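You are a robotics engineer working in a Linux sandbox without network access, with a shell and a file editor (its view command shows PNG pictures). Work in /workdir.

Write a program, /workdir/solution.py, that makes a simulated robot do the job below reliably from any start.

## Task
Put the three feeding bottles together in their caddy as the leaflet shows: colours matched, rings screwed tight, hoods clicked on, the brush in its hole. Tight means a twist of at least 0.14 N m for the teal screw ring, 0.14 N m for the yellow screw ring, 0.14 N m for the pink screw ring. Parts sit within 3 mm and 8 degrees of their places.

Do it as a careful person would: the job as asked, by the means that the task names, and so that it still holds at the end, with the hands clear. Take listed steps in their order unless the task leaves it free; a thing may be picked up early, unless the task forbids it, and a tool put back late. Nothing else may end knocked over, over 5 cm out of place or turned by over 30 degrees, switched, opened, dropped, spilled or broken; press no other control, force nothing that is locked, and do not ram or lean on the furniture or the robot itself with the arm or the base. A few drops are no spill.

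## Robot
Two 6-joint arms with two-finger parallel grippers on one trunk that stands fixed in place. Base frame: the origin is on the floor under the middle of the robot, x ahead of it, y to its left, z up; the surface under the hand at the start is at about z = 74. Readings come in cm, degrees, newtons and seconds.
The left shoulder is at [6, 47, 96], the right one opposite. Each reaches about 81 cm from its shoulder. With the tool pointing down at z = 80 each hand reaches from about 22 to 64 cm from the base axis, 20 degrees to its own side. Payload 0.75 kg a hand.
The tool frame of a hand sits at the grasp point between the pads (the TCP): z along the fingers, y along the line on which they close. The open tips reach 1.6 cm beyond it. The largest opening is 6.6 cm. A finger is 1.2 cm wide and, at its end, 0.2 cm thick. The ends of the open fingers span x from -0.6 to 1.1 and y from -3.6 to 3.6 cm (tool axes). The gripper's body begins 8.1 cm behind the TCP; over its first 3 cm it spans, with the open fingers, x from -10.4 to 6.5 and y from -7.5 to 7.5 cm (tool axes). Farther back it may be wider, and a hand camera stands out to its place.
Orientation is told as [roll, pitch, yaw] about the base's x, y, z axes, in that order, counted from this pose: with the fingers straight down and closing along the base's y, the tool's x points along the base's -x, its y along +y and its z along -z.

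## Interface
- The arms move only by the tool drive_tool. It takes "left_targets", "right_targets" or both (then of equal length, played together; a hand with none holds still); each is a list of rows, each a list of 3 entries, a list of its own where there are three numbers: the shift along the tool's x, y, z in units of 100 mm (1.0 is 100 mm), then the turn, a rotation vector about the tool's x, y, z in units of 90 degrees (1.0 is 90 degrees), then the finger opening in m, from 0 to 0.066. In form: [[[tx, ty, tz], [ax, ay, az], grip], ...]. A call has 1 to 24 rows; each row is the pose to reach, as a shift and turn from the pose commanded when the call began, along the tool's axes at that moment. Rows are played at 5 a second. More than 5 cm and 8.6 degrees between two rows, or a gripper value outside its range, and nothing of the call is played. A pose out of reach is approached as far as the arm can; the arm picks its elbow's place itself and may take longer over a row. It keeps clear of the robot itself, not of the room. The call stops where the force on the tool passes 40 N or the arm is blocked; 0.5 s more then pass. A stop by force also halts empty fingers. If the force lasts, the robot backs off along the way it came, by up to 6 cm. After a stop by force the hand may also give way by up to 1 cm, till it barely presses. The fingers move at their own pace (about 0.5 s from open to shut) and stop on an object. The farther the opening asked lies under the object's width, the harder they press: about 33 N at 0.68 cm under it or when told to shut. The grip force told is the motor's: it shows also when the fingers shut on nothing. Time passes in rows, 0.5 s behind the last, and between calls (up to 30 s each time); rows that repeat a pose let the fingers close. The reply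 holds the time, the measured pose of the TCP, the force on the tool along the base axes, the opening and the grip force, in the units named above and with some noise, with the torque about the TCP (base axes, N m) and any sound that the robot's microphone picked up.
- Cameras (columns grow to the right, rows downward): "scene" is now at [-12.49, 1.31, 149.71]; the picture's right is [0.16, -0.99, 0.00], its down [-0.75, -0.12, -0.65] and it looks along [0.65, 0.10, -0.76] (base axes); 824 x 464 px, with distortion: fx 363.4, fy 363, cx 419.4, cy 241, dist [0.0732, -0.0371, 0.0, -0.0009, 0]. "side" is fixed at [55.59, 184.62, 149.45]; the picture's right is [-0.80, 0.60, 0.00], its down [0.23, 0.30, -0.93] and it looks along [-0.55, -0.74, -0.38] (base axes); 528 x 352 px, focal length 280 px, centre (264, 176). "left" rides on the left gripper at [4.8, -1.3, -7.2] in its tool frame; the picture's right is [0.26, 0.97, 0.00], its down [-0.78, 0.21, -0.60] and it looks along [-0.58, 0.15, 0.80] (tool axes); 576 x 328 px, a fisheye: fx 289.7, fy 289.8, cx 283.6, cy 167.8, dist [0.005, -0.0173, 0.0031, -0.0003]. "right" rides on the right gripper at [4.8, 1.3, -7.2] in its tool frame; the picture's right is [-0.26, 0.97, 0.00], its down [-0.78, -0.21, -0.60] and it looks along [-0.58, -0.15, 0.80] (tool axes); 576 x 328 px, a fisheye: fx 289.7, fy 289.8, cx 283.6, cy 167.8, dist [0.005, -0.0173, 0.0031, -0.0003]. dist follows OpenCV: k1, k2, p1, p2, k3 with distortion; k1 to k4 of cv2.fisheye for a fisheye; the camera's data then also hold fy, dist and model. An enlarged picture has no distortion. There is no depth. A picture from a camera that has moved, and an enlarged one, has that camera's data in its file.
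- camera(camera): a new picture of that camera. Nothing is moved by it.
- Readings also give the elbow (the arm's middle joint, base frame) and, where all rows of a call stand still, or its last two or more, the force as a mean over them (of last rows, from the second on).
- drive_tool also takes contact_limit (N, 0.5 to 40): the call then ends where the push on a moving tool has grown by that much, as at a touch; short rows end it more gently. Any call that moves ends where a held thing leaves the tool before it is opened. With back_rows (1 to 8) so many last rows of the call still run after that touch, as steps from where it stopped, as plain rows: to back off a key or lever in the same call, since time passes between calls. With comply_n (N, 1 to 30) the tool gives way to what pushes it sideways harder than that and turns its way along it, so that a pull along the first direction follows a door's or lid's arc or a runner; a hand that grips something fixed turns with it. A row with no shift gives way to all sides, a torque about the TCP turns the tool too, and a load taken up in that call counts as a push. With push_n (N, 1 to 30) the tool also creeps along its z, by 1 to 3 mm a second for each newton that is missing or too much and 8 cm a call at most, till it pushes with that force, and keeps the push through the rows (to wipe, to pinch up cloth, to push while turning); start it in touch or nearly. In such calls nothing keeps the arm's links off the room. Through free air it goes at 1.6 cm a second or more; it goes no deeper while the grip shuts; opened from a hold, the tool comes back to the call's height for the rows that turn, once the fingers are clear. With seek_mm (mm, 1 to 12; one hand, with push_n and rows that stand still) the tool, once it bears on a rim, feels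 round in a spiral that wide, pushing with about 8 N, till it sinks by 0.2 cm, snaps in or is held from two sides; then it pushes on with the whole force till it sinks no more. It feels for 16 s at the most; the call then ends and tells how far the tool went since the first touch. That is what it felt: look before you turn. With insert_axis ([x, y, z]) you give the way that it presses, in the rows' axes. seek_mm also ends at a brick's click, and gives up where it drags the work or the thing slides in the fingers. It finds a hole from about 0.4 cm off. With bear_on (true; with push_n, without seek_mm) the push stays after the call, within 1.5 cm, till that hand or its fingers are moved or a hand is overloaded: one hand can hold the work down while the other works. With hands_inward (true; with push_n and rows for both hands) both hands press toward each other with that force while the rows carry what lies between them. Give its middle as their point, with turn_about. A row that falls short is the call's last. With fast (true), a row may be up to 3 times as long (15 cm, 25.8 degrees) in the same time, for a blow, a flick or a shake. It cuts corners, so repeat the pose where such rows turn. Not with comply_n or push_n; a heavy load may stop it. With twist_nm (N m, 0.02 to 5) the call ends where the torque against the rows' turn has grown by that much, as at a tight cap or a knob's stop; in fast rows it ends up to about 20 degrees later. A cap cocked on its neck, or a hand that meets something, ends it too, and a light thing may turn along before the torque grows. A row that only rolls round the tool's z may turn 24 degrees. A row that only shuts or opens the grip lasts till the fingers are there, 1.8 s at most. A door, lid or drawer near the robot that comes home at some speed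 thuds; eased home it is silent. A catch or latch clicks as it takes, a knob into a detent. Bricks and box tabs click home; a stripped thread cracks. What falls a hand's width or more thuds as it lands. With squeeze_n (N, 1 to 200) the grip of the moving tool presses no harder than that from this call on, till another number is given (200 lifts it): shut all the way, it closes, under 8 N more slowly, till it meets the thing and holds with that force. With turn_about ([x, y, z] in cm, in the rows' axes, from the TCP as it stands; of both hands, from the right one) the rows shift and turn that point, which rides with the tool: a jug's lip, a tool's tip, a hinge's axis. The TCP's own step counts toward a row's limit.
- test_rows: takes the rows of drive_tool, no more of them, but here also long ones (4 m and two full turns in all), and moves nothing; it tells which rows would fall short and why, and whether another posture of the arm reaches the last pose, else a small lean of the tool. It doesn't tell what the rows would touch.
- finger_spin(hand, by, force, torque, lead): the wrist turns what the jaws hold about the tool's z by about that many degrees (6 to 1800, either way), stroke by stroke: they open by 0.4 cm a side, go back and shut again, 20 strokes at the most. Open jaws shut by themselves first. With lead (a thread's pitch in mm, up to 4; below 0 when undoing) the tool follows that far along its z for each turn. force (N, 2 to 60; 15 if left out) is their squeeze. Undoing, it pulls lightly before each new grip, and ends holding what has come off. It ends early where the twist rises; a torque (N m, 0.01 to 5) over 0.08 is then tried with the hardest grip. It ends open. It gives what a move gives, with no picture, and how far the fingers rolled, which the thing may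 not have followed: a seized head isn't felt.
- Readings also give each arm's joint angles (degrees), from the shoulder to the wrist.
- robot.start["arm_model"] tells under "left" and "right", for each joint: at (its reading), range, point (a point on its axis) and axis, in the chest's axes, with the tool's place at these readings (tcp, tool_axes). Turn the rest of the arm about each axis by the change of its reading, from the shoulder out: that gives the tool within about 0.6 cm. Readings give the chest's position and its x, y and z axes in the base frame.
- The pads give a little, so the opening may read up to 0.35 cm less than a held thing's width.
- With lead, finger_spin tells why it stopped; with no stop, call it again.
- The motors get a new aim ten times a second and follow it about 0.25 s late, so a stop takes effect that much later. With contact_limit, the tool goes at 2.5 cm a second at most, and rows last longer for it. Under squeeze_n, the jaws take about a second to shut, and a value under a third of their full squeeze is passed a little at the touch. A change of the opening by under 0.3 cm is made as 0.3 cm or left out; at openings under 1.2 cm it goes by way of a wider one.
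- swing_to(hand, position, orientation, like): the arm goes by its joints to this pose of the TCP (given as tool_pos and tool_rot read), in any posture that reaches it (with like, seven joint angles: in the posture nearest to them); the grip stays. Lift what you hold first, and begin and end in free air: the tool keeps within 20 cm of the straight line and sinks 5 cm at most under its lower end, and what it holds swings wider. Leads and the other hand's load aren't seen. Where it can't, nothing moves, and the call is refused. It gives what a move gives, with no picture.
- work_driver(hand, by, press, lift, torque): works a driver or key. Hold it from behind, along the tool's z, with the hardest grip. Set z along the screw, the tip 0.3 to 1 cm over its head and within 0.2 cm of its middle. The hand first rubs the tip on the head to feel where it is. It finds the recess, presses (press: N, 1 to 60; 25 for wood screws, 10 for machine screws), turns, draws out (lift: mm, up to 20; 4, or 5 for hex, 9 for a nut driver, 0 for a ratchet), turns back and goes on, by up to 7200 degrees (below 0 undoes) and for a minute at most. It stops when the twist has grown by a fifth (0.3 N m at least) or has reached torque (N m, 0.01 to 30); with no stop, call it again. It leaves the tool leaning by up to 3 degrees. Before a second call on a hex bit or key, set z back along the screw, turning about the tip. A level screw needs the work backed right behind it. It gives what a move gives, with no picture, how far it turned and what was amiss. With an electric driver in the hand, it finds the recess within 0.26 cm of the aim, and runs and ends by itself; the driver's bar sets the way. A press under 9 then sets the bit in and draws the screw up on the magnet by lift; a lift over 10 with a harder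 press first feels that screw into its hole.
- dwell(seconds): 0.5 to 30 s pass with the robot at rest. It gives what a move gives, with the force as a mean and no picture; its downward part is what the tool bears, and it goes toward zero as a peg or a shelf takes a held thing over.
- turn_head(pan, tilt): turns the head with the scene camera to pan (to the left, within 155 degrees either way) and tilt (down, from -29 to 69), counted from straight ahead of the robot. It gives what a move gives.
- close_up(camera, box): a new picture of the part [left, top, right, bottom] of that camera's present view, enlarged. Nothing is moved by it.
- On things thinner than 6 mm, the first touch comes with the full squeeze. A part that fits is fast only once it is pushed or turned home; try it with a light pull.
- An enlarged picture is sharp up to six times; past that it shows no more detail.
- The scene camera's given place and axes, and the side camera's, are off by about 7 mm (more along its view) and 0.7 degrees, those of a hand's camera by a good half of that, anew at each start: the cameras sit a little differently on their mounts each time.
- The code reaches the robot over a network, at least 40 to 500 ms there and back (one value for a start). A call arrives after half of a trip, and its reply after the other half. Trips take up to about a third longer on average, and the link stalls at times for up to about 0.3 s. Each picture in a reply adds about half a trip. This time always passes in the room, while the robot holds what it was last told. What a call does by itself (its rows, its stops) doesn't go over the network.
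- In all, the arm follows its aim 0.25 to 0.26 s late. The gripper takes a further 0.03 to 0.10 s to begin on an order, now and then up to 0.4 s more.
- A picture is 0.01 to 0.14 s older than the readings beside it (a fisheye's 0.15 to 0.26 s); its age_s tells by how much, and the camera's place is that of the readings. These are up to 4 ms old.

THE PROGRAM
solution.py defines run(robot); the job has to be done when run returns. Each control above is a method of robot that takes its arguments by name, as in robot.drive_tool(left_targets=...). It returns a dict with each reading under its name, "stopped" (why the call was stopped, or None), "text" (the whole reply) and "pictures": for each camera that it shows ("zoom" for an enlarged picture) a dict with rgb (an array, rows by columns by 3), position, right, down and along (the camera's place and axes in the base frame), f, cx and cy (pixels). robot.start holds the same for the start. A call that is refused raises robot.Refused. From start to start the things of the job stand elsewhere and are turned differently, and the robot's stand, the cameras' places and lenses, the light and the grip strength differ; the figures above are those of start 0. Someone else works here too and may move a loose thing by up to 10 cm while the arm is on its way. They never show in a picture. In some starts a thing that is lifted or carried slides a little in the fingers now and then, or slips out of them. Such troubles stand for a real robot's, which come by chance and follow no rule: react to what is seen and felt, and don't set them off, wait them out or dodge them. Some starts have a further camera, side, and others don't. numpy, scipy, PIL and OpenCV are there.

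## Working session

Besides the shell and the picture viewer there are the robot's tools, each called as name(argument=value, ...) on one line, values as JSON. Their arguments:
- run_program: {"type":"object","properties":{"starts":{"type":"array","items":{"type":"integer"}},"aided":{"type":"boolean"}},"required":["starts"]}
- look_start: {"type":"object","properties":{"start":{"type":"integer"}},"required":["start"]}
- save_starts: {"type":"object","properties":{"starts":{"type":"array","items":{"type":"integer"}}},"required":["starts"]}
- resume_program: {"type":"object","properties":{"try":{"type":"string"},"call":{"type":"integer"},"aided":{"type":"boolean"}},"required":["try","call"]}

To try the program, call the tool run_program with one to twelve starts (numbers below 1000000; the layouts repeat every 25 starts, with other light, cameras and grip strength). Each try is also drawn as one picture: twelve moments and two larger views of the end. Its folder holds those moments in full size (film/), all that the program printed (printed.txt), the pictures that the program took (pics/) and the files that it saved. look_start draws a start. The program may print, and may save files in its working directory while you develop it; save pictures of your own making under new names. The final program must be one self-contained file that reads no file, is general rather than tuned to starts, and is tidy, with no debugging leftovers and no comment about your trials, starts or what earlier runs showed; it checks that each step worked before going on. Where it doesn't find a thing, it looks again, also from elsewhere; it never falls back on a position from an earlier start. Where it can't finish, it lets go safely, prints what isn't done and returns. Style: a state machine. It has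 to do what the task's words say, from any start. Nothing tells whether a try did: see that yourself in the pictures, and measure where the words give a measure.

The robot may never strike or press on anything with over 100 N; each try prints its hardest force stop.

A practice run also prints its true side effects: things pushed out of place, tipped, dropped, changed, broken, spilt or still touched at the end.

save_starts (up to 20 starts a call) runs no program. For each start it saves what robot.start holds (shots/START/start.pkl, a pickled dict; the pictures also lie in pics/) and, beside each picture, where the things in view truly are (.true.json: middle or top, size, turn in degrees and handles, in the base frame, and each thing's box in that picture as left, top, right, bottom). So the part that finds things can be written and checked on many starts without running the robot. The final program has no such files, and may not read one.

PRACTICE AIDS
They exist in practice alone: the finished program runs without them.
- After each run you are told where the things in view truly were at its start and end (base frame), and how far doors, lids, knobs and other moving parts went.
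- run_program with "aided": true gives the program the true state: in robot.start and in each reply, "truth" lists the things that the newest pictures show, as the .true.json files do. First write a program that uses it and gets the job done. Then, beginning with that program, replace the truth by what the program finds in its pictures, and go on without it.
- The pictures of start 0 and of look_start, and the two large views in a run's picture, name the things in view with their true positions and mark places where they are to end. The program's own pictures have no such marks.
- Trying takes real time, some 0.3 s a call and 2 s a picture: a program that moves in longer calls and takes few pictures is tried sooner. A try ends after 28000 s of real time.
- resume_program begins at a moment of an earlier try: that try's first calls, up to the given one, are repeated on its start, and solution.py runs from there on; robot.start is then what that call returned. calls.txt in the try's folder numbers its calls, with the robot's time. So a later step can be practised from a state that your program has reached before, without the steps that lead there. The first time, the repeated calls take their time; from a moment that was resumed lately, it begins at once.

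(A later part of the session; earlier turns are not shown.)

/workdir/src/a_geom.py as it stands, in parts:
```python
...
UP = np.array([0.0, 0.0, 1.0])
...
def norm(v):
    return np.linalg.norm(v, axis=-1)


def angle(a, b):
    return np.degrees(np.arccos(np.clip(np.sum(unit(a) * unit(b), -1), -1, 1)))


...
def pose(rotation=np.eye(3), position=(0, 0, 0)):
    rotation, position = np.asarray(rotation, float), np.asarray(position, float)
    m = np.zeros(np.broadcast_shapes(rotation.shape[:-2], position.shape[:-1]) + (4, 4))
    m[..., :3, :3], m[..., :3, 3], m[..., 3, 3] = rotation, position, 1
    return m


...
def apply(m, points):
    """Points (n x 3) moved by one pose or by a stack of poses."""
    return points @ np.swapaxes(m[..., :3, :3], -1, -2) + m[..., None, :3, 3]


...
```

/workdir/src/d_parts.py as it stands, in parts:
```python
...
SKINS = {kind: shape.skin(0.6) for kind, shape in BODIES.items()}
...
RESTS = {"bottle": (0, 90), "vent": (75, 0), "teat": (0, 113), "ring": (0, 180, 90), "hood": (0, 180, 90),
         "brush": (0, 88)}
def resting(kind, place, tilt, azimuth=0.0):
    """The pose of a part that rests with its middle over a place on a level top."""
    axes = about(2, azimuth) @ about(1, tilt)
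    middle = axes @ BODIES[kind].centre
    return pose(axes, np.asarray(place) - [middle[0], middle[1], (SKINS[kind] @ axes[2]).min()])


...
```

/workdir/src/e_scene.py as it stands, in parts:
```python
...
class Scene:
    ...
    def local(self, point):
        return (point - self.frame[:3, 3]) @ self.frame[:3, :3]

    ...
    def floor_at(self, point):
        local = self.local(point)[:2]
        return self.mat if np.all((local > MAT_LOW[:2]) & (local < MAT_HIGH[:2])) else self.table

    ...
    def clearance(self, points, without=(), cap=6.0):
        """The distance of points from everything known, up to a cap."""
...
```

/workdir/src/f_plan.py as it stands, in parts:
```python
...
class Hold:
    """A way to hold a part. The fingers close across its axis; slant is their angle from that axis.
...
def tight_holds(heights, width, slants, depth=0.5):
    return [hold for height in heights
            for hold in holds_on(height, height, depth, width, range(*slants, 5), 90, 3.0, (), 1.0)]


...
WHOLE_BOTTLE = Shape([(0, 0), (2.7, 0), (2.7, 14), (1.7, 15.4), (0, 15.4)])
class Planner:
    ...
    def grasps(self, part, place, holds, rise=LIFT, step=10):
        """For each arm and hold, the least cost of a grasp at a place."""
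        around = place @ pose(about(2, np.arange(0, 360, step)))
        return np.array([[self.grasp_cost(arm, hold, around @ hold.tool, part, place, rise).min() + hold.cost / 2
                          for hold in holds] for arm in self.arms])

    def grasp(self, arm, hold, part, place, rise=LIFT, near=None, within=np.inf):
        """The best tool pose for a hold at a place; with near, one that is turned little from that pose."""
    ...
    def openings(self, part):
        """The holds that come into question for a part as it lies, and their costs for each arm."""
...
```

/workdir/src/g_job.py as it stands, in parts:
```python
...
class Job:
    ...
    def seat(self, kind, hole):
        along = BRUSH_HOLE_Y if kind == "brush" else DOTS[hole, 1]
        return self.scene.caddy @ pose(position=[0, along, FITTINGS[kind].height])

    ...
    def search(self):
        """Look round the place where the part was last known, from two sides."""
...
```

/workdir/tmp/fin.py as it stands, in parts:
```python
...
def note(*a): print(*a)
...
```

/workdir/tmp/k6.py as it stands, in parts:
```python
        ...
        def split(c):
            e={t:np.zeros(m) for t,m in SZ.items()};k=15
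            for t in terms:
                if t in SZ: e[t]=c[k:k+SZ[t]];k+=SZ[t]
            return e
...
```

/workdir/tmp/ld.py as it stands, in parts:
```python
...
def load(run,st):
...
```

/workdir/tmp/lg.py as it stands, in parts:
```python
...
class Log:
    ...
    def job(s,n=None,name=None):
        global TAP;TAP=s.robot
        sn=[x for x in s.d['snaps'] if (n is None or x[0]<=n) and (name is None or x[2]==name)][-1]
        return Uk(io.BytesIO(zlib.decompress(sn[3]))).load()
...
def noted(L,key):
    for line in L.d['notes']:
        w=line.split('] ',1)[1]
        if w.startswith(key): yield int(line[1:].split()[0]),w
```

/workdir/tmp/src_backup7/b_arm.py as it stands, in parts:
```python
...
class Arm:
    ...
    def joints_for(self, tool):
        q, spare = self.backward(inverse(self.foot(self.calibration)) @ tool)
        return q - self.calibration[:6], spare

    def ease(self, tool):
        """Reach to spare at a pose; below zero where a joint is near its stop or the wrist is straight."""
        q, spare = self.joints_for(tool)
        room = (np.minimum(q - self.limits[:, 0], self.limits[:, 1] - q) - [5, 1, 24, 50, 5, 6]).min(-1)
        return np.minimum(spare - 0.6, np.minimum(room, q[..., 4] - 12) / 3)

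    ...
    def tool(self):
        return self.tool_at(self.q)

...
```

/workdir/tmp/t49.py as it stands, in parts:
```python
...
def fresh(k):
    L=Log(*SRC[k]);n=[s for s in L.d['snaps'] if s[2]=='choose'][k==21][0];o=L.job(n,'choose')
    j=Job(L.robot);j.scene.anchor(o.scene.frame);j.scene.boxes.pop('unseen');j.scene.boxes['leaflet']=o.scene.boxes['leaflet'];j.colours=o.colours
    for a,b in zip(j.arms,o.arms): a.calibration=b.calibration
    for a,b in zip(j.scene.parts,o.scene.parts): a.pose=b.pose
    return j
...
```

View /workdir/tmp/a.png

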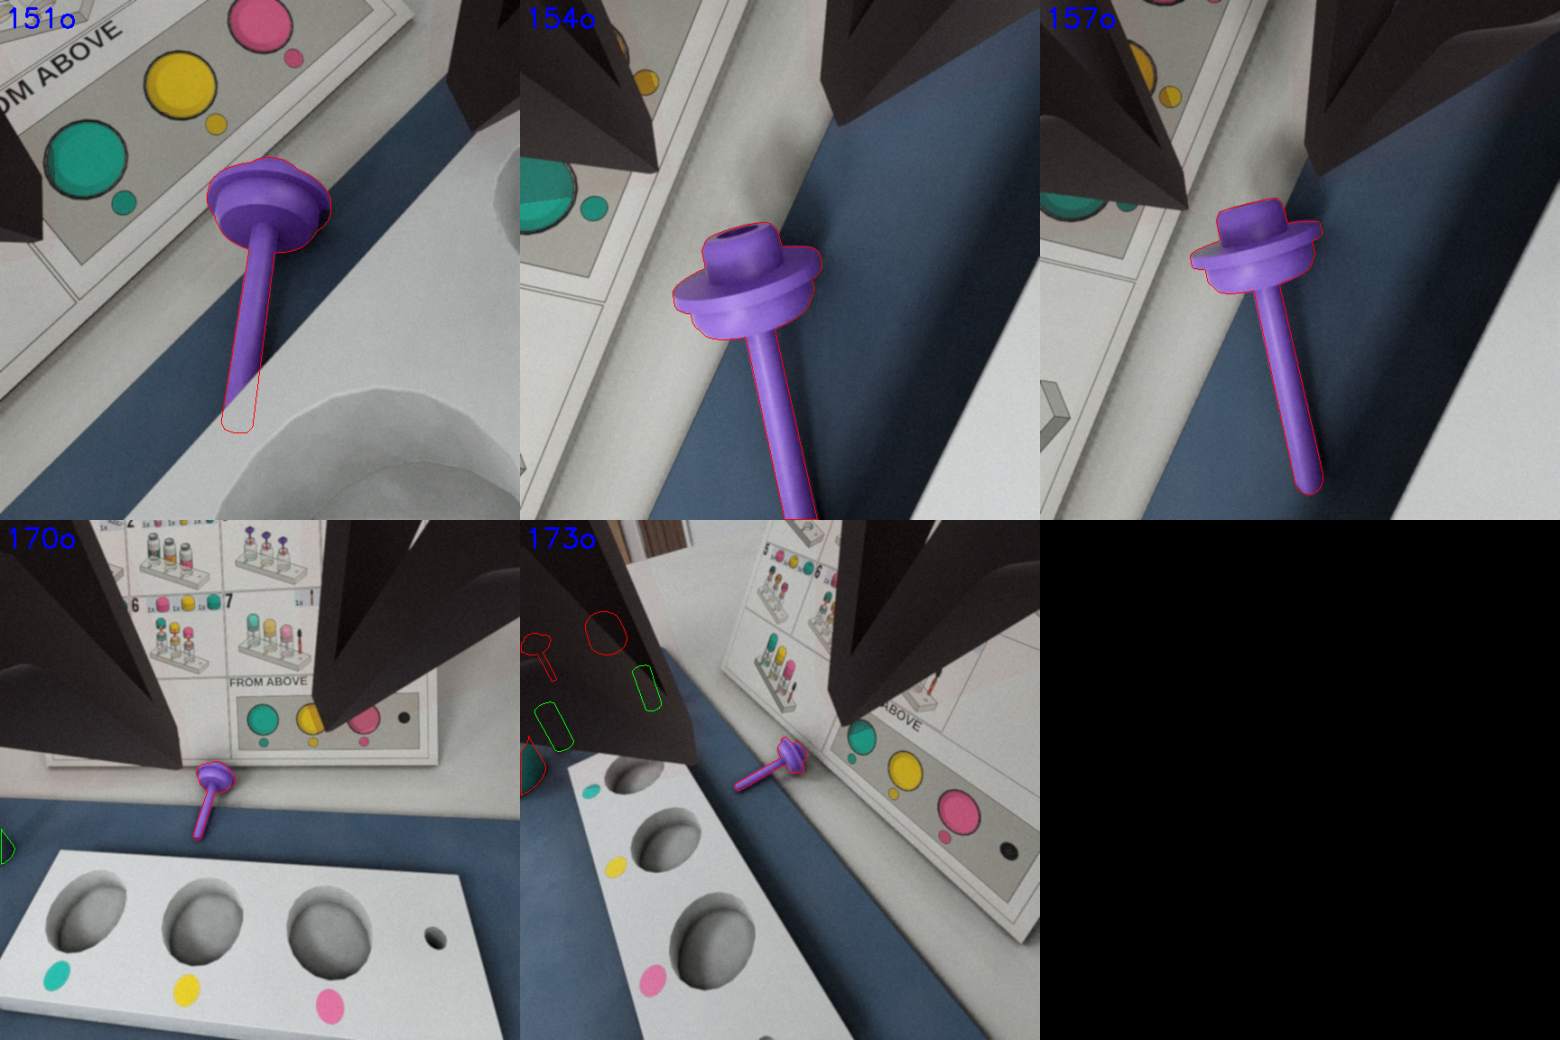

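```bash
cd /workdir/tmp; export OMP_NUM_THREADS=1 OPENBLAS_NUM_THREADS=1; cat > t61.py <<'E'
from lg import *
rows=[]
for d in sorted(glob.glob('/workdir/runs/02[4-7]_start*')+glob.glob('/workdir/runs/030_start*')):
    if not os.path.exists(d+'/log.pkl'): continue
    run,st=os.path.basename(d).split('_')[:2];st=st[5:]
    try: L=Log(run,st)
    except Exception as e: print(d,e);continue
    for n,w in noted(L,'gripped'):
        j=L.job(n,'take');arm=j.arm
        miss=np.array(re.search(r'\[(.*)\]',w).group(1).split(),float)
        arm.note(L.calls[n][3]);goal=arm.tool[:3,3]-miss;spare=arm.joints_for(arm.tool)[1]
        seq=[];k=n-1
        def nrows(k): 
            a=L.calls[k][2];return len(a.get(arm.name+'_targets',[]))
        while True:
            arm.note(L.calls[k][3]);seq.append(arm.tool[:3,3]-goal)
            if nrows(k)!=1: break
            k-=1
        rows.append((run,st,n,str(j.part),spare,seq[::-1],miss))
pickle.dump(rows,open('t61.pkl','wb'))
print(len(rows))
import collections
print(collections.Counter(len(r[5]) for r in rows))
for r in rows:
    s=r[5]
    if len(s)>1 and max(norm(x) for x in s[1:])>norm(s[0])+0.15: print(r[:4],round(r[4],1),[x.round(2).tolist() for x in s],r[6])
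for k in (2,3):
    print(k,np.mean([[norm(x) for x in r[5]] for r in rows if len(r[5])==k],0))
first=np.array([r[5][0] for r in rows]);print(np.percentile(norm(first[:,:2]),[50,90,97,100]),np.percentile(first[:,2],[0,3,10,50,90,97,100]))
last=np.array([r[5][-1] for r in rows]);print(np.percentile(norm(last[:,:2]),[50,90,97,100]),np.percentile(last[:,2],[0,3,10,50,90,97,100]))
E
python3 t61.py
```

```text
Traceback (most recent call last):
  File "/workdir/tmp/t61.py", line 17, in <module>
    if nrows(k)!=1: break
       ~~~~~^^^
  File "/workdir/tmp/t61.py", line 14, in nrows
    a=L.calls[k][2];return len(a.get(arm.name+'_targets',[]))
                           ~~~^^^^^^^^^^^^^^^^^^^^^^^^^^^^^^^
TypeError: object of type 'int' has no len()
```

```bash
cd /workdir/tmp; export OMP_NUM_THREADS=1 OPENBLAS_NUM_THREADS=1; sed -i "s/return len(a.get(arm.name+'_targets',\[\]))/return a.get(arm.name+'_targets',0)/" t61.py; python3 t61.py
```

```text
705
Counter({1: 253, 3: 230, 2: 222})
('024', '8', 196, 'orange brush') 6.6 [[0.09, 0.17, 0.11], [-0.12, 0.08, -0.14], [0.21, 0.17, 0.39]] [0.34 0.25 0.6 ]
('025', '70', 246, 'yellow bottle') 9.8 [[0.26, 0.04, 0.04], [-0.13, -0.08, -0.15], [0.34, -0.16, 0.31]] [ 0.53 -0.09  0.53]
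('026', '76', 817, 'pink ring') 2.2 [[-0.21, 0.16, 0.09], [-0.31, -0.01, -0.36], [-0.1, -0.22, -0.14]] [-0.03 -0.14 -0.08]
('026', '77', 219, 'yellow bottle') 3.7 [[-0.02, -0.13, 0.09], [0.04, 0.13, -0.13], [-0.15, 0.24, -0.12]] [-0.24  0.18 -0.03]
('026', '93', 948, 'yellow hood') 10.4 [[0.16, -0.02, 0.12], [0.22, 0.08, 0.04], [0.29, 0.03, 0.21]] [0.3  0.03 0.2 ]
('027', '110', 812, 'pink ring') 4.1 [[0.13, -0.17, -0.03], [0.23, -0.16, 0.13], [0.35, 0.07, 0.24]] [0.4  0.1  0.16]
('027', '90', 222, 'yellow bottle') 10.8 [[0.13, 0.07, 0.01], [-0.02, -0.43, 0.04], [-0.0, -0.19, -0.02]] [-0.04  0.   -0.07]
('027', '92', 499, 'teal ring') 2.6 [[0.11, 0.26, -0.0], [-0.11, 0.22, -0.23], [0.26, 0.09, 0.36]] [0.35 0.09 0.47]
('027', '97', 353, 'purple vent') 22.2 [[0.08, -0.11, 0.18], [0.18, -0.31, 0.17], [0.03, -0.01, -0.02]] [ 0.07  0.12 -0.01]
('030', '123', 1165, 'pink hood') 4.0 [[0.38, -0.04, 0.02], [0.26, 0.01, -0.17], [0.38, 0.0, 0.57]] [0.33 0.04 0.56]
('030', '124', 312, 'purple vent') 1.6 [[0.03, 0.01, 0.23], [-0.13, 0.06, -0.37], [-0.03, 0.06, -0.03]] [-0.07  0.01 -0.16]
('030', '124', 1121, 'teal hood') 18.8 [[0.25, -0.18, -0.01], [0.43, -0.3, 0.1], [0.12, 0.05, -0.09]] [ 0.08  0.1  -0.11]
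('030', '133', 217, 'yellow bottle') 6.5 [[0.03, 0.12, 0.02], [-0.04, 0.12, -0.27], [0.21, -0.01, 0.17]] [ 0.33 -0.04  0.52]
('030', '133', 319, 'purple vent') 15.1 [[0.25, -0.14, 0.18], [-0.11, 0.04, -0.15], [0.24, -0.28, 0.33]] [ 0.35 -0.27  0.47]
('030', '135', 164, 'purple vent') 1.4 [[-0.01, 0.03, 0.19], [0.3, 0.24, 0.98], [-0.15, 0.02, -0.19]] [-0.2  -0.12 -0.27]
('030', '141', 187, 'yellow bottle') 2.1 [[-0.01, -0.13, 0.04], [-0.06, 0.24, -0.32], [0.13, -0.04, 0.24]] [ 0.16 -0.11  0.27]
2 [0.28 0.1 ]
3 [0.28 0.24 0.18]
[0.16 0.3  0.38 0.59] [-0.33 -0.13 -0.04  0.1   0.26  0.39  0.77]
[0.08 0.21 0.29 0.48] [-0.33 -0.18 -0.12  0.01  0.14  0.24  0.71]
```

```bash
cd /workdir/tmp; export OMP_NUM_THREADS=1 OPENBLAS_NUM_THREADS=1; cat > t62.py <<'E'
from lg import *
rows=pickle.load(open('t61.pkl','rb'))
for lo,hi in ((0,1.5),(1.5,2.2),(2.2,3),(3,5),(5,10),(10,40)):
    R=[r for r in rows if lo<=r[4]<hi];S=[r for r in R if len(r[5])>1]
    print(lo,hi,len(R),len(S),'first',np.mean([norm(r[5][0]) for r in S]).round(2),'after 1',np.mean([norm(r[5][1]) for r in S]).round(2),'last',np.mean([norm(r[5][-1]) for r in S]).round(2),'max',np.max([norm(x) for r in S for x in r[5][1:]]).round(2))
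for lo,hi in ((0,.18),(.18,.22),(.22,.26),(.26,.3),(.3,.4),(.4,2)):
    S=[r for r in rows if lo<=norm(r[5][0])<hi and len(r[5])>1]
    print('first in',lo,hi,len(S),'after 1',np.mean([norm(r[5][1]) for r in S]).round(2),'last',np.mean([norm(r[5][-1]) for r in S]).round(2),'max',np.max([norm(x) for r in S for x in r[5][1:]]).round(2))
L=Log(30,135);j=L.job(173,'choose');sc=j.scene;pl=j.planner
p=j.part;print(p,p.pose[:3,3],p.pose[:3,2])
holds,c=pl.openings(p);print(c.min())
for lab,H in (('tube',tight_holds((0.8,1.5,2.0,2.5,3.5,4.2),0.8,(20,165),0.4)),('tube.25',tight_holds((0.8,1.5,2.0,2.5,3.5,4.2),0.8,(20,165),0.25))):
    c=pl.grasps(p,p.pose,H,step=5)
    for i,k in zip(*np.unravel_index(np.argsort(c.ravel())[:6],c.shape)): print(lab,i,H[k].height,H[k].slant,H[k].roll,c[i,k])
E
python3 t62.py
```

```text
0 1.5 16 4 first 0.38 after 1 0.39 last 0.18 max 1.06
1.5 2.2 29 13 first 0.24 after 1 0.22 last 0.13 max 0.41
2.2 3 22 7 first 0.25 after 1 0.25 last 0.21 max 0.47
3 5 82 47 first 0.29 after 1 0.18 last 0.18 max 0.69
5 10 206 150 first 0.3 after 1 0.17 last 0.14 max 0.49
10 40 350 231 first 0.27 after 1 0.16 last 0.13 max 0.53
first in 0 0.18 55 after 1 0.16 last 0.14 max 0.43
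first in 0.18 0.22 84 after 1 0.16 last 0.12 max 1.06
first in 0.22 0.26 91 after 1 0.18 last 0.13 max 0.48
first in 0.26 0.3 62 after 1 0.16 last 0.15 max 0.49
first in 0.3 0.4 103 after 1 0.17 last 0.15 max 0.69
first in 0.4 2 57 after 1 0.19 last 0.15 max 0.53
purple vent [61.05  4.07 75.43] [ 0.99 -0.09  0.11]
inf
tube 0 0.8 20 0 inf
tube 0 0.8 20 180 inf
tube 0 0.8 25 0 inf
tube 0 0.8 25 180 inf
tube 0 0.8 30 0 inf
tube 0 0.8 30 180 inf
tube.25 0 0.8 20 0 inf
tube.25 0 0.8 20 180 inf
tube.25 0 0.8 25 0 inf
tube.25 0 0.8 25 180 inf
tube.25 0 0.8 30 0 inf
tube.25 0 0.8 30 180 inf
```

```bash
cd /workdir/tmp; cat t49.py; cat ld.py; sed -n 1,133p ../src/a_geom.py; sed -n 1,90p ../src/d_parts.py
```

```text
# offline: plan the whole job on every layout, with parts moved at random
from lg import *
import time
SRC={0:(26,75),1:(26,76),2:(26,77),3:(26,78),4:(24,4),5:(24,5),6:(21,56),7:(26,82),8:(24,8),9:(26,84),10:(24,10),11:(26,86),12:(26,87),13:(26,88),14:(26,89),15:(20,40),16:(21,41),17:(21,42),18:(26,93),19:(21,44),20:(21,45),21:(21,46),22:(21,47),23:(21,48),24:(21,49)}

def fresh(k):
    L=Log(*SRC[k]);n=[s for s in L.d['snaps'] if s[2]=='choose'][k==21][0];o=L.job(n,'choose')
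    j=Job(L.robot);j.scene.anchor(o.scene.frame);j.scene.boxes.pop('unseen');j.scene.boxes['leaflet']=o.scene.boxes['leaflet'];j.colours=o.colours
    for a,b in zip(j.arms,o.arms): a.calibration=b.calibration
    for a,b in zip(j.scene.parts,o.scene.parts): a.pose=b.pose
    return j
def displace(j,p,rng):
    sc=j.scene
    for _ in range(50):
        d=about(2,rng.uniform(0,360))[:,0]*rng.uniform(3,10);P=shifted(p.pose,d)
        P=shifted(P,UP*(sc.floor_at(middle_of(p.kind,P))-sc.floor_at(p.middle)))
        sk=apply(P,SKINS[p.kind])
        if sc.clearance(sk,[p,'table','mat']).min()>0.7 and sc.clearance(sk,[p]).min()>-0.3: p.pose=P;return True
def simulate(k,seed,chance):
    j=fresh(k);rng=np.random.default_rng(seed*100+k);moves=[];t=time.process_time();worst=0;moved=set()
    if any(p.pose is None for p in j.scene.parts): return 'LOST'
    while len(moves)<60:
        t1=time.process_time();s=j.choose().__name__;worst=max(worst,time.process_time()-t1)
        p=j.part
        if s=='review': continue
        if s=='finish': break
        if s=='screw':
            try: j.planner.stroke(p)
            except Setback as e: return f'{e}'
            p.fast=True;continue
        if s!='inspect': return f'NO PLAN {p} {p.middle} {p.pose[:3,2]} start {j.planner.openings(p)[1].min(1)} moved {p in moved}'
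        if p not in moved and p.kind!='brush' and rng.random()<chance and displace(j,p,rng): moved.add(p);continue
        p.pose=j.place;moves.append(str(p)+('' if j.hole is not None else '*'))
        if j.hole is not None: p.seated,p.hole,p.fast=True,j.hole,p.kind=='hood'
    return f'{len(moves)} moves {[m for m in moves if m[-1]=="*"]} cpu {time.process_time()-t:.0f} worst {worst:.0f}'
if __name__=='__main__':
    seed,chance=int(sys.argv[1]),float(sys.argv[2])
    for k in map(int,sys.argv[3:] or range(25)):
        try: print(k,simulate(k,seed,chance),flush=True)
        except Exception as e: print(k,'ERR',repr(e),flush=True)
import sys,pickle;sys.path.insert(0,'/workdir')
import glob
src=''.join(open(f).read() for f in sorted(glob.glob('/workdir/src/[a-w]_*.py')))
exec(compile(src,'lib','exec'))
np.set_printoptions(linewidth=200,suppress=True,precision=2)
class Rb: pass
def load(run,st):
    d=pickle.load(open(f'/workdir/runs/{run}_start{st}/log.pkl','rb'))
    r=Rb();r.start=pickle.load(open(f'/workdir/shots/{st%25}/start.pkl','rb'))
    arms={h:Arm(r,h) for h in HANDS}
    for h,c in zip(HANDS,d['cal']): arms[h].calibration=c if len(c)>15 else np.insert(c,9,[0,0])
    V=[]
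    for e in d['views']:
        v=View.__new__(View);v.arm=arms[e['hand']];v.rgb=e['rgb'];v.lens=e['lens'];v.q=e['q'];v.gap=e['gap'];v.tag=e['tag'];v.e=e;v.outlines={};v.tints={};v.update();V.append(v)
    return d,arms,V
def grid(ims,n,name='/workdir/tmp/a.png',size=None):
    if size: ims=[cv2.resize(i,(size,size),interpolation=cv2.INTER_AREA) for i in ims]
    ims=list(ims)
    while len(ims)%n: ims.append(np.zeros_like(ims[0]))
    cv2.imwrite(name,np.vstack([np.hstack(ims[i:i+n]) for i in range(0,len(ims),n)])[:,:,::-1])
def poly(im,uv,col,closed=False): cv2.polylines(im,[np.round(uv*16).astype(np.int32)],closed,col,1,cv2.LINE_AA,4)
def rectify(v,T,e1,e2,r1,r2,s=30,off=np.zeros(3),gamma=.55,step=2):
    a=np.arange(r1[0],r1[1],1/s);b=np.arange(r2[1],r2[0],-1/s)
    P=off+a[None,:,None]*np.array(e1)+b[:,None,None]*np.array(e2)
    uv=v.pixels(apply(T,P.reshape(-1,3))).reshape(len(b),len(a),2).astype(np.float32)
    im=cv2.remap(v.rgb,uv[...,0],uv[...,1],cv2.INTER_CUBIC)
    im=(255*(im/255.)**gamma).astype(np.uint8);o=im.copy()
    for x in np.arange(np.ceil(r1[0]/step)*step,r1[1],step):
        u=int(round((x-r1[0])*s));cv2.line(o,(u,0),(u,len(b)),(255,0,0),1);cv2.putText(im,f'{x:g}',(u+2,12),0,.4,(0,0,255))
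    for y in np.arange(np.ceil(r2[0]/step)*step,r2[1],step):
        u=int(round((r2[1]-y)*s));cv2.line(o,(0,u),(len(a),u),(255,0,0),1);cv2.putText(im,f'{y:g}',(2,u-2),0,.4,(0,0,255))
    return cv2.addWeighted(im,.7,o,.3,0)

def recal(run,st):
    import os
    d,arms,V=load(run,st);fn=f'/workdir/tmp/r_{run}_{st}.pkl'
    if os.path.exists(fn): cal,caddy=pickle.load(open(fn,'rb'))
    else:
        S=[(v,*f[:2]) for v in V if v.tag in('cal','survey') for f in [sight_caddy(v,78)] if f]
        caddy,m=calibrate(list(arms.values()),S,d['caddy']);cal=[a.calibration for a in arms.values()]
        print(caddy[:3,3],np.degrees(np.arctan2(caddy[1,0],caddy[0,0])),m.round(1),*cal,sep='\n')
        pickle.dump((cal,caddy),open(fn,'wb'))
    for a,c in zip(arms.values(),cal): a.calibration=c
    for v in V: v.update()
    for a in arms.values(): a.white=np.median([white_of(v,inverse(caddy)@v.camera) for v in V if v.arm is a and v.tag=='cal'][:3],0)
    return caddy,arms,V
import json
KN={'feeding bottle':'bottle','vent tube':'vent','bottle teat':'teat','screw ring':'ring','teat hood':'hood','teat brush':'brush'}
def kind_of(name):
    w=name.split();c=w[0] if w[0] in COLOURS else None
    k=KN[' '.join(w[1:] if c else w)];return k,c or {'vent':'purple','teat':'tan','brush':'orange'}[k]
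def truth(st):
    allt={}
    for f in glob.glob(f'/workdir/shots/{st%25}/pics/*.true.json'):
        for t in json.load(open(f))['things']: allt[(t['name'],tuple(t['centre']))]=t
    return [(*kind_of(t['name']),t) for t in allt.values()]
COL=dict(teal=(0,255,200),yellow=(255,255,0),pink=(255,60,160),purple=(150,0,255),tan=(170,100,40),orange=(255,80,0),blue=(30,60,110))
def painted(v):
    im=(v.rgb*.4).astype(np.uint8)
    for p,m in v.masks.items(): im[m]=COL[p]
    im[v.blind]=(im[v.blind]*.5+(40,0,0)).astype(np.uint8);return im
def draw(im,v,kind,P,col=(255,0,0),shape=None):
    sh=shape or PAINTED[kind];uv=v.pixels(apply(P,ball(sh.centre,sh.radius*1.1)));lo=np.clip(uv.min(0),0,575).astype(int);hi=np.clip(uv.max(0),0,575).astype(int)
    if (hi-lo).min()<3: return im
    st=max(1,int((hi-lo).max()/130));g=np.stack(np.meshgrid(np.arange(lo[0],hi[0],st),np.arange(lo[1],hi[1],st)),-1)
    d=passing(sh,P,v.eye,v.rays(g.reshape(-1,2)))[0].reshape(g.shape[:2]).astype(np.float32)
    if st>1: d=cv2.warpAffine(d,np.array([[st,0,0],[0,st,0.]]),((d.shape[1]-1)*st+1,(d.shape[0]-1)*st+1))
    cs,_=cv2.findContours((d<0).astype(np.uint8),cv2.RETR_LIST,cv2.CHAIN_APPROX_NONE);cv2.drawContours(im,cs,-1,col,1,offset=tuple(int(x) for x in lo));return im
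def report(sc,T):
    out=[]
    for p in sc.parts:
        if p.pose is None: out.append(f'{p}: LOST');continue
        c=[t for k,cc,t in T if k==p.kind and cc==p.paint]
        if not c: out.append(f'{p}: no truth {p.middle}');continue
        t=min(c,key=lambda t:norm(t['centre']-cen(p)))
        out.append(f"{p}: {cen(p)-t['centre']} {angle(p.pose[:3,2],UP):.0f}/{t['tilt']}")
    print('; '.join(out))
def overlay(v,sc,a=.3):
    im=cv2.addWeighted(painted(v),a,v.rgb,1-a,0)
    for p in sc.parts:
        if p.pose is not None and angle(p.middle-v.eye,v.camera[:3,2])<50: draw(im,v,p.kind,p.pose,(255,255,255) if p.seated else (255,0,0))
    for s,P in sc.posts:
        if angle(P[:3,3]-v.eye,v.camera[:3,2])<50: draw(im,v,None,P,(0,255,0),s)
    return im[::-1,::-1]

def cen(p): return apply(p.pose,BODIES[p.kind].centre[None])[0]
def note(*a): pass
"""Puts three feeding bottles together in their caddy, and the brush into its hole.

The arms are first calibrated on the caddy. The parts are found by their colours and outlines in the pictures of
the hand cameras, and fitted in the leaflet's order: bottles, vents, teats, rings, hoods, brush. Job, at the end of
this file, is the state machine.
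"""
import collections
import contextlib
import copy
import functools
import itertools
import math

import cv2
import numpy as np
from scipy.ndimage import map_coordinates
from scipy.spatial.transform import Rotation

# Lengths are in cm and angles in degrees. A pose is a 4 x 4 matrix in the base frame.
UP = np.array([0.0, 0.0, 1.0])
TOOL_DOWN = np.diag([-1.0, 1.0, -1.0])
HANDS = ("left", "right")


# ---------------------------------------------------------------- geometry

def unit(v):
    v = np.asarray(v, float)
    return v / np.maximum(np.linalg.norm(v, axis=-1, keepdims=True), 1e-12)


def norm(v):
    return np.linalg.norm(v, axis=-1)


def angle(a, b):
    return np.degrees(np.arccos(np.clip(np.sum(unit(a) * unit(b), -1), -1, 1)))


def turn(vector):
    """Rotation matrix of a rotation vector."""
    return Rotation.from_rotvec(vector, degrees=True).as_matrix()


def turn_of(matrix):
    return Rotation.from_matrix(matrix).as_rotvec(degrees=True)


def about(axis, degrees):
    """Rotation matrices about coordinate axis 0, 1 or 2."""
    a = np.radians(degrees)
    i, j = (axis + 1) % 3, (axis + 2) % 3
    m = np.zeros(np.shape(a) + (3, 3))
    m[..., axis, axis] = 1
    m[..., i, i] = m[..., j, j] = np.cos(a)
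    m[..., j, i] = np.sin(a)
    m[..., i, j] = -np.sin(a)
    return m


def aligning(a, b):
    """The least rotation that takes direction a to direction b."""
    axis = np.cross(a, b)
    if norm(axis) < 1e-9:
        axis = frame_on(a)[:, 0]
    return turn(unit(axis) * angle(a, b))


def frame_on(z):
    """Some rotation matrix whose third column is z."""
    z = unit(z)
    x = unit(np.cross([0, 1, 0] if abs(z[1]) < 0.9 else [1, 0, 0], z))
    return np.c_[x, np.cross(z, x), z]


def pose(rotation=np.eye(3), position=(0, 0, 0)):
    rotation, position = np.asarray(rotation, float), np.asarray(position, float)
    m = np.zeros(np.broadcast_shapes(rotation.shape[:-2], position.shape[:-1]) + (4, 4))
    m[..., :3, :3], m[..., :3, 3], m[..., 3, 3] = rotation, position, 1
    return m


def inverse(m):
    back = np.swapaxes(m[..., :3, :3], -1, -2)
    return pose(back, -(back @ m[..., :3, 3:])[..., 0])


def apply(m, points):
    """Points (n x 3) moved by one pose or by a stack of poses."""
    return points @ np.swapaxes(m[..., :3, :3], -1, -2) + m[..., None, :3, 3]


def shifted(m, shift):
    out = m.copy()
    out[..., :3, 3] += shift
    return out


def backed(m, distance):
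    """The tool pose drawn back along its own fingers."""
    return shifted(m, -distance * m[..., :3, 2])


def nudged(m, step):
    """The pose shifted by step[:3] and turned about its origin by step[3:]."""
    return pose(turn(step[3:]) @ m[:3, :3], m[:3, 3] + step[:3])


def between(a, b, shares):
    shares = np.asarray(shares, float)[:, None]
    spin = turn_of(b[:3, :3] @ a[:3, :3].T)
    return pose(turn(shares * spin) @ a[:3, :3], a[:3, 3] + shares * (b[:3, 3] - a[:3, 3]))


def gap_between(a, b):
    """Distance and angle between two poses."""
    return norm(a[:3, 3] - b[:3, 3]), norm(turn_of(a[:3, :3].T @ b[:3, :3]))


def pointing(azimuth, tilt, roll=0.0):
    """Tool axes with the fingers tilted from straight down toward an azimuth."""
    return about(2, azimuth) @ about(1, -np.asarray(tilt)) @ TOOL_DOWN @ about(2, roll)


def gauss_newton(residuals, x, rounds, step=1e-3):
    """Least squares by numeric derivatives; gives the solution and its information matrix."""
    x = np.array(x, float)
    for _ in range(rounds):
        r = residuals(x)
        jac = np.array([residuals(x + step * e) - r for e in np.eye(len(x))]).T / step
        info = jac.T @ jac
        x -= np.linalg.solve(info + 1e-9 * np.eye(len(x)), jac.T @ r)
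    return x, info


# ---------------------------------------------------------------- the parts

class Shape:
    """A solid of revolution about z, given by its outline of (radius, height) points."""

    STEP, FLOOR = 0.05, -8.0

    def __init__(self, outline):
        self.outline = a = np.array(outline, float)
        self.width = a[:, 0].max()
        self.centre = np.array([0, 0, (a[:, 1].min() + a[:, 1].max()) / 2])
        self.radius = norm(a - self.centre[1:]).max()
        grid = np.stack(np.meshgrid(np.arange(0, 11, self.STEP), np.arange(self.FLOOR, 20, self.STEP)), -1)
        least, inside = np.full(grid.shape[:2], np.inf), np.zeros(grid.shape[:2], bool)
        for p, q in zip(a, np.roll(a, -1, 0)):
            if p[0] > 0 or q[0] > 0:
                share = np.clip((grid - p) @ (q - p) / ((q - p) @ (q - p)), 0, 1)
                least = np.minimum(least, norm(grid - p - share[..., None] * (q - p)))
            if p[1] != q[1]:
                share = (grid[..., 1] + 1e-6 - p[1]) / (q[1] - p[1])
                inside ^= (share >= 0) & (share < 1) & (grid[..., 0] < p[0] + share * (q[0] - p[0]))
        self.table = np.where(inside, -least, least).astype(np.float32)

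    def distance(self, points):
        """Signed distance of points in the shape's own axes."""
        at = [(points[..., 2] - self.FLOOR) / self.STEP, np.hypot(points[..., 0], points[..., 1]) / self.STEP]
        return map_coordinates(self.table, at, order=1, mode="nearest", prefilter=False)

    def graze(self, eyes, rays, step=0.16):
        """How near each ray passes (below zero: through it), where, and the normal there; in own axes."""
        eyes = np.broadcast_to(eyes, rays.shape)
        depth = np.sum((self.centre - eyes) * rays, -1)
        rows = np.arange(len(rays))
        for offsets in (np.arange(-self.radius, self.radius + step, step), np.linspace(-step, step, 9)):
            depths = depth[:, None] + offsets
            d = self.distance(eyes[:, None] + depths[..., None] * rays[:, None])
            depth = depths[rows, d.argmin(1)]
        touch = eyes + depth[:, None] * rays
        across = unit(np.cross(rays, [0.31, 0.52, 0.79]))
        normal = sum(way * (self.distance(touch + 0.03 * way) - self.distance(touch - 0.03 * way))[:, None] / 0.06
                     for way in (across, np.cross(rays, across)))
        return d.min(1), touch, normal

    def skin(self, spacing):
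        """Points spread over the surface."""
        points = []
        for p, q in zip(self.outline, self.outline[1:]):
            for r, z in np.linspace(p, q, int(norm(q - p) / spacing) + 1, endpoint=False):
                count = int(2 * math.pi * r / spacing) + 1
                points.append(about(2, np.arange(count) * 360 / count)[:, :, 0] * r + [0, 0, z])
        return np.vstack(points)


class Sleeve:
    """The coloured cup round a bottle's foot. Only its outside shows; the clear wall bleaches the rest."""

    width, low, high = 2.725, 0.05, 4.62
    centre = np.array([0, 0, (low + high) / 2])
    radius = math.hypot(width, (high - low) / 2)

    def graze(self, eyes, rays, _step=None):
        """As Shape.graze, but solved exactly."""
        eyes = np.broadcast_to(eyes, rays.shape)
        level = np.maximum(norm(rays[:, :2]), 1e-3)
        nearest = eyes - rays * (np.sum(eyes[:, :2] * rays[:, :2], 1) / level ** 2)[:, None]
        aside = norm(nearest[:, :2])
        chord = rays * (np.sqrt(np.maximum(self.width ** 2 - aside ** 2, 0)) / level)[:, None]
        entry, leaving = nearest - chord, nearest + chord
        by_bottom = (eyes[:, 2] < self.low) & (entry[:, 2] < self.centre[2])
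        entry = np.where(by_bottom[:, None], leaving, entry)
        entry[by_bottom, 2] = np.minimum(entry[by_bottom, 2], self.centre[2] - 0.01)
        outward = unit(entry * [1, 1, 0])
        rim = unit(np.cross(rays, np.cross(UP, outward)))
        rim = rim * np.sign(rim[:, 2:] * (entry[:, 2:] - self.centre[2]))
        end = np.where(entry[:, 2] > self.centre[2], self.high, self.low)
        over = (entry[:, 2] - end) * rim[:, 2]
        at_rim = (over > aside - self.width)[:, None]
        return (np.maximum(over, aside - self.width),
                np.where(at_rim, self.width * outward + end[:, None] * UP, nearest),
                np.where(at_rim, rim, unit(nearest * [1, 1, 0])))


OUTLINES = {
    "bottle": [(0, 0), (2.5, 0), (2.7, 0.2), (2.7, 8.2), (2.1, 9.3), (2.1, 10.8), (1.7, 10.8), (1.7, 9.2),
               (2.4, 8.0), (2.4, 0.3), (0, 0.3)],
    "vent": [(0, 0), (0.3, 0), (0.4, 0.12), (0.4, 5.4), (1.45, 5.4), (1.65, 5.7), (1.65, 6.2), (2.0, 6.2),
             (2.0, 6.5), (1.06, 6.5), (1.06, 7.28), (0.9, 7.5), (0, 7.5)],
    "teat": [(0, 0), (2.02, 0), (2.02, 0.3), (1.5, 0.33), (1.515, 1.4), (1.43, 1.66), (0.66, 2.48), (0.55, 2.69),
```

```bash
cd /workdir/tmp; export OMP_NUM_THREADS=1 OPENBLAS_NUM_THREADS=1; sed -n 90,135p ../src/d_parts.py; cat > t63.py <<'E'
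from t49 import *
k=int(sys.argv[1]);bottles=int(sys.argv[2])
j=fresh(k);sc=j.scene;pl=j.planner;rng=np.random.default_rng(k)
print('caddy',sc.caddy[:3,3],'leaflet',sc.local(sc.boxes['leaflet'][0][:3,3]))
for p in sc.parts: p.pose=None
if bottles: sc.posts=sc.posts+[(WHOLE_BOTTLE,j.seat('bottle',h)) for h in range(3)]
out=[]
for kind in ('bottle','vent','teat','ring','hood')[bottles:]:
    p=[q for q in sc.parts if q.kind==kind][0];n=0
    while n<60:
        spot=sc.spot(rng.uniform(-26,16),rng.uniform(-42,42));spot[2]=sc.floor_at(spot)
        tilt=rng.choice(RESTS[kind]);P=resting(kind,spot,tilt,rng.uniform(0,360));sk=apply(P,SKINS[kind])
        if sc.clearance(sk,[p,'table','mat']).min()<0.1 or sc.clearance(sk,[p]).min()<-0.2: continue
        p.pose=P;n+=1;c=pl.openings(p)[1].min();out.append((kind,P,c))
        if not np.isfinite(c): print(kind,sc.local(p.middle).round(0),'tilt',tilt,P[:3,2].round(1),flush=True)
    p.pose=None
pickle.dump(out,open(f't63_{k}_{bottles}.pkl','wb'))
E
(time python3 t63.py 10 0 > o1.txt) 2>&1 | grep real & (python3 t63.py 10 1 > o2.txt); wait; cat o1.txt; echo; cat o2.txt
```

```text
    "teat": [(0, 0), (2.02, 0), (2.02, 0.3), (1.5, 0.33), (1.515, 1.4), (1.43, 1.66), (0.66, 2.48), (0.55, 2.69),
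             (0.52, 3.17), (0.6, 3.57), (0.57, 3.75), (0.3, 4.02), (0, 4.02)],
    "ring": [(2.15, 0), (2.52, 0), (2.585, 0.08), (2.59, 1.88), (2.51, 2.02), (2.21, 2.02), (2.21, 2.62),
             (2.13, 2.71), (1.545, 2.72), (1.55, 2.3), (2.0, 2.3), (2.15, 1.9)],
    "hood": [(0, 0), (2.5, 0), (2.565, 0.04), (2.565, 2.96), (2.1, 3.86), (1.88, 4.13), (1.64, 4.24), (0, 4.24)],
    "brush": [(0, 0), (0.45, 0), (0.6, 0.2), (0.6, 6.6), (0.3, 7.5), (0.15, 8.2), (1.0, 8.3), (1.0, 10.2),
              (0.4, 11.8), (0, 11.8)],
}
BODIES = {kind: Shape(outline) for kind, outline in OUTLINES.items()}
SOLID_BOTTLE = Shape(OUTLINES["bottle"][:6] + [(0, 10.8)])
PAINTED = dict(BODIES, bottle=Sleeve(), brush=Shape(OUTLINES["brush"][:5] + [(0, 7.5)]))
OPAQUE = dict(PAINTED, ring=Shape([(0, 0)] + OUTLINES["ring"][1:8] + [(0, 2.72)]))
# A brush stands only in a hole, which hides its foot.
STANDING_BRUSH = Shape([(0, 2), (0.6, 2)] + OUTLINES["brush"][3:5] + [(0, 7.5)])
RING_MOUTH = OUTLINES["ring"][8]
TEAT_WIDTH, VENT_CAP = 2.96, 2.1
PAINTS = {"bottle": COLOURS, "vent": ["purple"] * 3, "teat": ["tan"] * 3, "ring": COLOURS, "hood": COLOURS,
          "brush": ["orange"]}
SKINS = {kind: shape.skin(0.6) for kind, shape in BODIES.items()}
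# The ways in which a part can rest on a level top: the angle of its axis from the vertical.
RESTS = {"bottle": (0, 90), "vent": (75, 0), "teat": (0, 113), "ring": (0, 180, 90), "hood": (0, 180, 90),
         "brush": (0, 88)}


def resting(kind, place, tilt, azimuth=0.0):
    """The pose of a part that rests with its middle over a place on a level top."""
    axes = about(2, azimuth) @ about(1, tilt)
    middle = axes @ BODIES[kind].centre
    return pose(axes, np.asarray(place) - [middle[0], middle[1], (SKINS[kind] @ axes[2]).min()])


def fit_shape(shape, start, eyes, rays, scales, spread=(3, 3, 3, 30, 30, 30)):
    """Move a shape till the rays graze it; spread tells how far it may lie from its start.

    All outlines may lie a pixel or so too far in or out. Gives the pose and the share of the rays that fit."""
    middle = pose(position=shape.centre)
    first = at = start @ middle
    stiffness = np.diag(np.r_[spread, 0.001] ** -2)
    for scale in scales:
        axes = at[:3, :3]
        own_eyes, own_rays = (eyes - at[:3, 3]) @ axes + shape.centre, rays @ axes
        miss, touch, normal = shape.graze(own_eyes, own_rays, max(0.12, min(scale, 0.3)))
        slope = np.c_[normal @ axes.T, np.radians(np.cross(touch - shape.centre, normal)) @ axes.T,
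                      norm(touch - own_eyes)]
        weight = 60 / len(rays) / scale ** 2 / (1 + (miss / scale) ** 2) ** 2
        drift = np.r_[at[:3, 3] - first[:3, 3], turn_of(axes @ first[:3, :3].T), 0]
real	0m32.534s
caddy [53.68  1.24 78.13] leaflet [18.62 -7.09  1.15]
bottle [  8. -13.  -0.] tilt 90 [-0.  1.  0.]
teat [ 8. -9. -2.] tilt 113 [ 0.9 -0.  -0.4]
teat [13. -6. -3.] tilt 113 [-0.5  0.8 -0.4]
ring [ 7. -3. -2.] tilt 0 [0. 0. 1.]

caddy [53.68  1.24 78.13] leaflet [18.62 -7.09  1.15]
vent [ 9. -5. -2.] tilt 75 [0.9 0.3 0.3]
teat [ 2. 16. -2.] tilt 113 [-0.9  0.  -0.4]
teat [ 7. -7. -1.] tilt 0 [0. 0. 1.]
ring [ 13. -10.  -1.] tilt 90 [ 0.9 -0.3  0. ]
ring [13.  4. -1.] tilt 90 [-0.9  0.4  0. ]
ring [13. -6. -1.] tilt 90 [-0.5  0.9  0. ]
ring [10. 10. -2.] tilt 0 [0. 0. 1.]
hood [10. -8. -1.] tilt 180 [ 0. -0. -1.]
hood [ 7. -3. -1.] tilt 0 [0. 0. 1.]
hood [ 8. -9. -1.] tilt 0 [0. 0. 1.]
```

```bash
cd /workdir/tmp; export OMP_NUM_THREADS=1 OPENBLAS_NUM_THREADS=1; cat > t64.py <<'E'
from t49 import *
L=Log(30,135);j=L.job(173,'choose');sc=j.scene;pl=j.planner
p=j.part
for skew in (20,30,40):
    H=[Hold(s,r+d,h,h,0.4,0.8,1.6,5,False) for h in (1.5,2.5,3.5,4.2) for s in range(40,145,5) for r in (0,180) for d in (-skew,skew)]
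    c=pl.grasps(p,p.pose,H,step=5)
    for i,k in zip(*np.unravel_index(np.argsort(c.ravel())[:4],c.shape)): print(skew,i,H[k].height,H[k].slant,H[k].roll,c[i,k])
for k in range(25):
    j=fresh(k);sc=j.scene;out=[]
    for p in sc.parts:
        if p.pose is None: continue
        H,c=j.planner.openings(p)
        if c.min()>2.5:
            i,m=np.unravel_index(c.argmin(),c.shape);h=H[m]
            try: e=j.arms[i].ease(j.planner.grasp(j.arms[i],h,p,p.pose)).round(1)
            except Setback: e=None
            out.append(f'{p} {sc.local(p.middle).round(0)} tilt {angle(p.pose[:3,2],UP):.0f} cost {c.min():.1f} w {h.width} ease {e}')
    print(k,out,flush=True)
E
python3 t64.py
```

```text
20 0 1.5 40 -20 inf
20 0 1.5 40 20 inf
20 0 1.5 40 160 inf
20 0 1.5 40 200 inf
30 0 1.5 40 -30 inf
30 0 1.5 40 30 inf
30 0 1.5 40 150 inf
30 0 1.5 40 210 inf
40 0 1.5 40 -40 inf
40 0 1.5 40 40 inf
40 0 1.5 40 140 inf
40 0 1.5 40 220 inf
0 ['purple vent [-17.  24.  -2.] tilt 75 cost 2.7 w 0.8 ease 1.5', 'purple vent [11.  7. -2.] tilt 83 cost 2.8 w 0.8 ease 3.7']
1 ['purple vent [ 9. 18. -2.] tilt 73 cost 2.9 w 4.0 ease 0.7']
2 ['purple vent [ 8. -2. -2.] tilt 75 cost 4.4 w 0.8 ease 0.2']
3 ['teal ring [ 10. -17.  -2.] tilt 4 cost 10.6 w 5.16 ease 0.5']
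4 ['yellow bottle [18. 23. -1.] tilt 90 cost 3.3 w 5.4 ease 1.8']
5 []
6 ['purple vent [ 9.  9. -2.] tilt 75 cost 2.6 w 0.8 ease 0.6']
7 []
8 ['yellow bottle [15. 24. -1.] tilt 90 cost 3.2 w 5.4 ease 1.1']
9 ['teal ring [ 9. -9. -2.] tilt 2 cost 4.1 w 5.16 ease 1.4']
10 ['purple vent [ 8. -3. -2.] tilt 75 cost 9.2 w 2.1 ease 0.2']
11 ['purple vent [ 9. 13. -2.] tilt 76 cost 10.4 w 0.8 ease 0.4']
12 []
13 ['purple vent [ 5. 23. -2.] tilt 75 cost 8.1 w 0.8 ease 3.7']
14 []
15 ['teal ring [ 9. -7. -2.] tilt 3 cost 9.8 w 5.16 ease 0.3']
16 []
17 []
18 ['purple vent [ 9. 13. -2.] tilt 76 cost 10.7 w 0.8 ease 0.9']
19 ['pink ring [-10. -17.  -2.] tilt 2 cost 4.3 w 5.16 ease 6.2', 'pink hood [  9. -18.  -1.] tilt 1 cost 3.3 w 5.1 ease 0.2']
20 ['purple vent [ 9. -4. -2.] tilt 75 cost 9.5 w 0.8 ease 0.0']
21 ['teal ring [  9. -16.  -2.] tilt 3 cost 4.6 w 5.16 ease 1.1']
22 ['purple vent [ 8. -2. -2.] tilt 76 cost 7.1 w 2.1 ease 1.0']
23 ['purple vent [ 5. 24. -2.] tilt 75 cost 6.9 w 0.8 ease 7.8']
24 []
```

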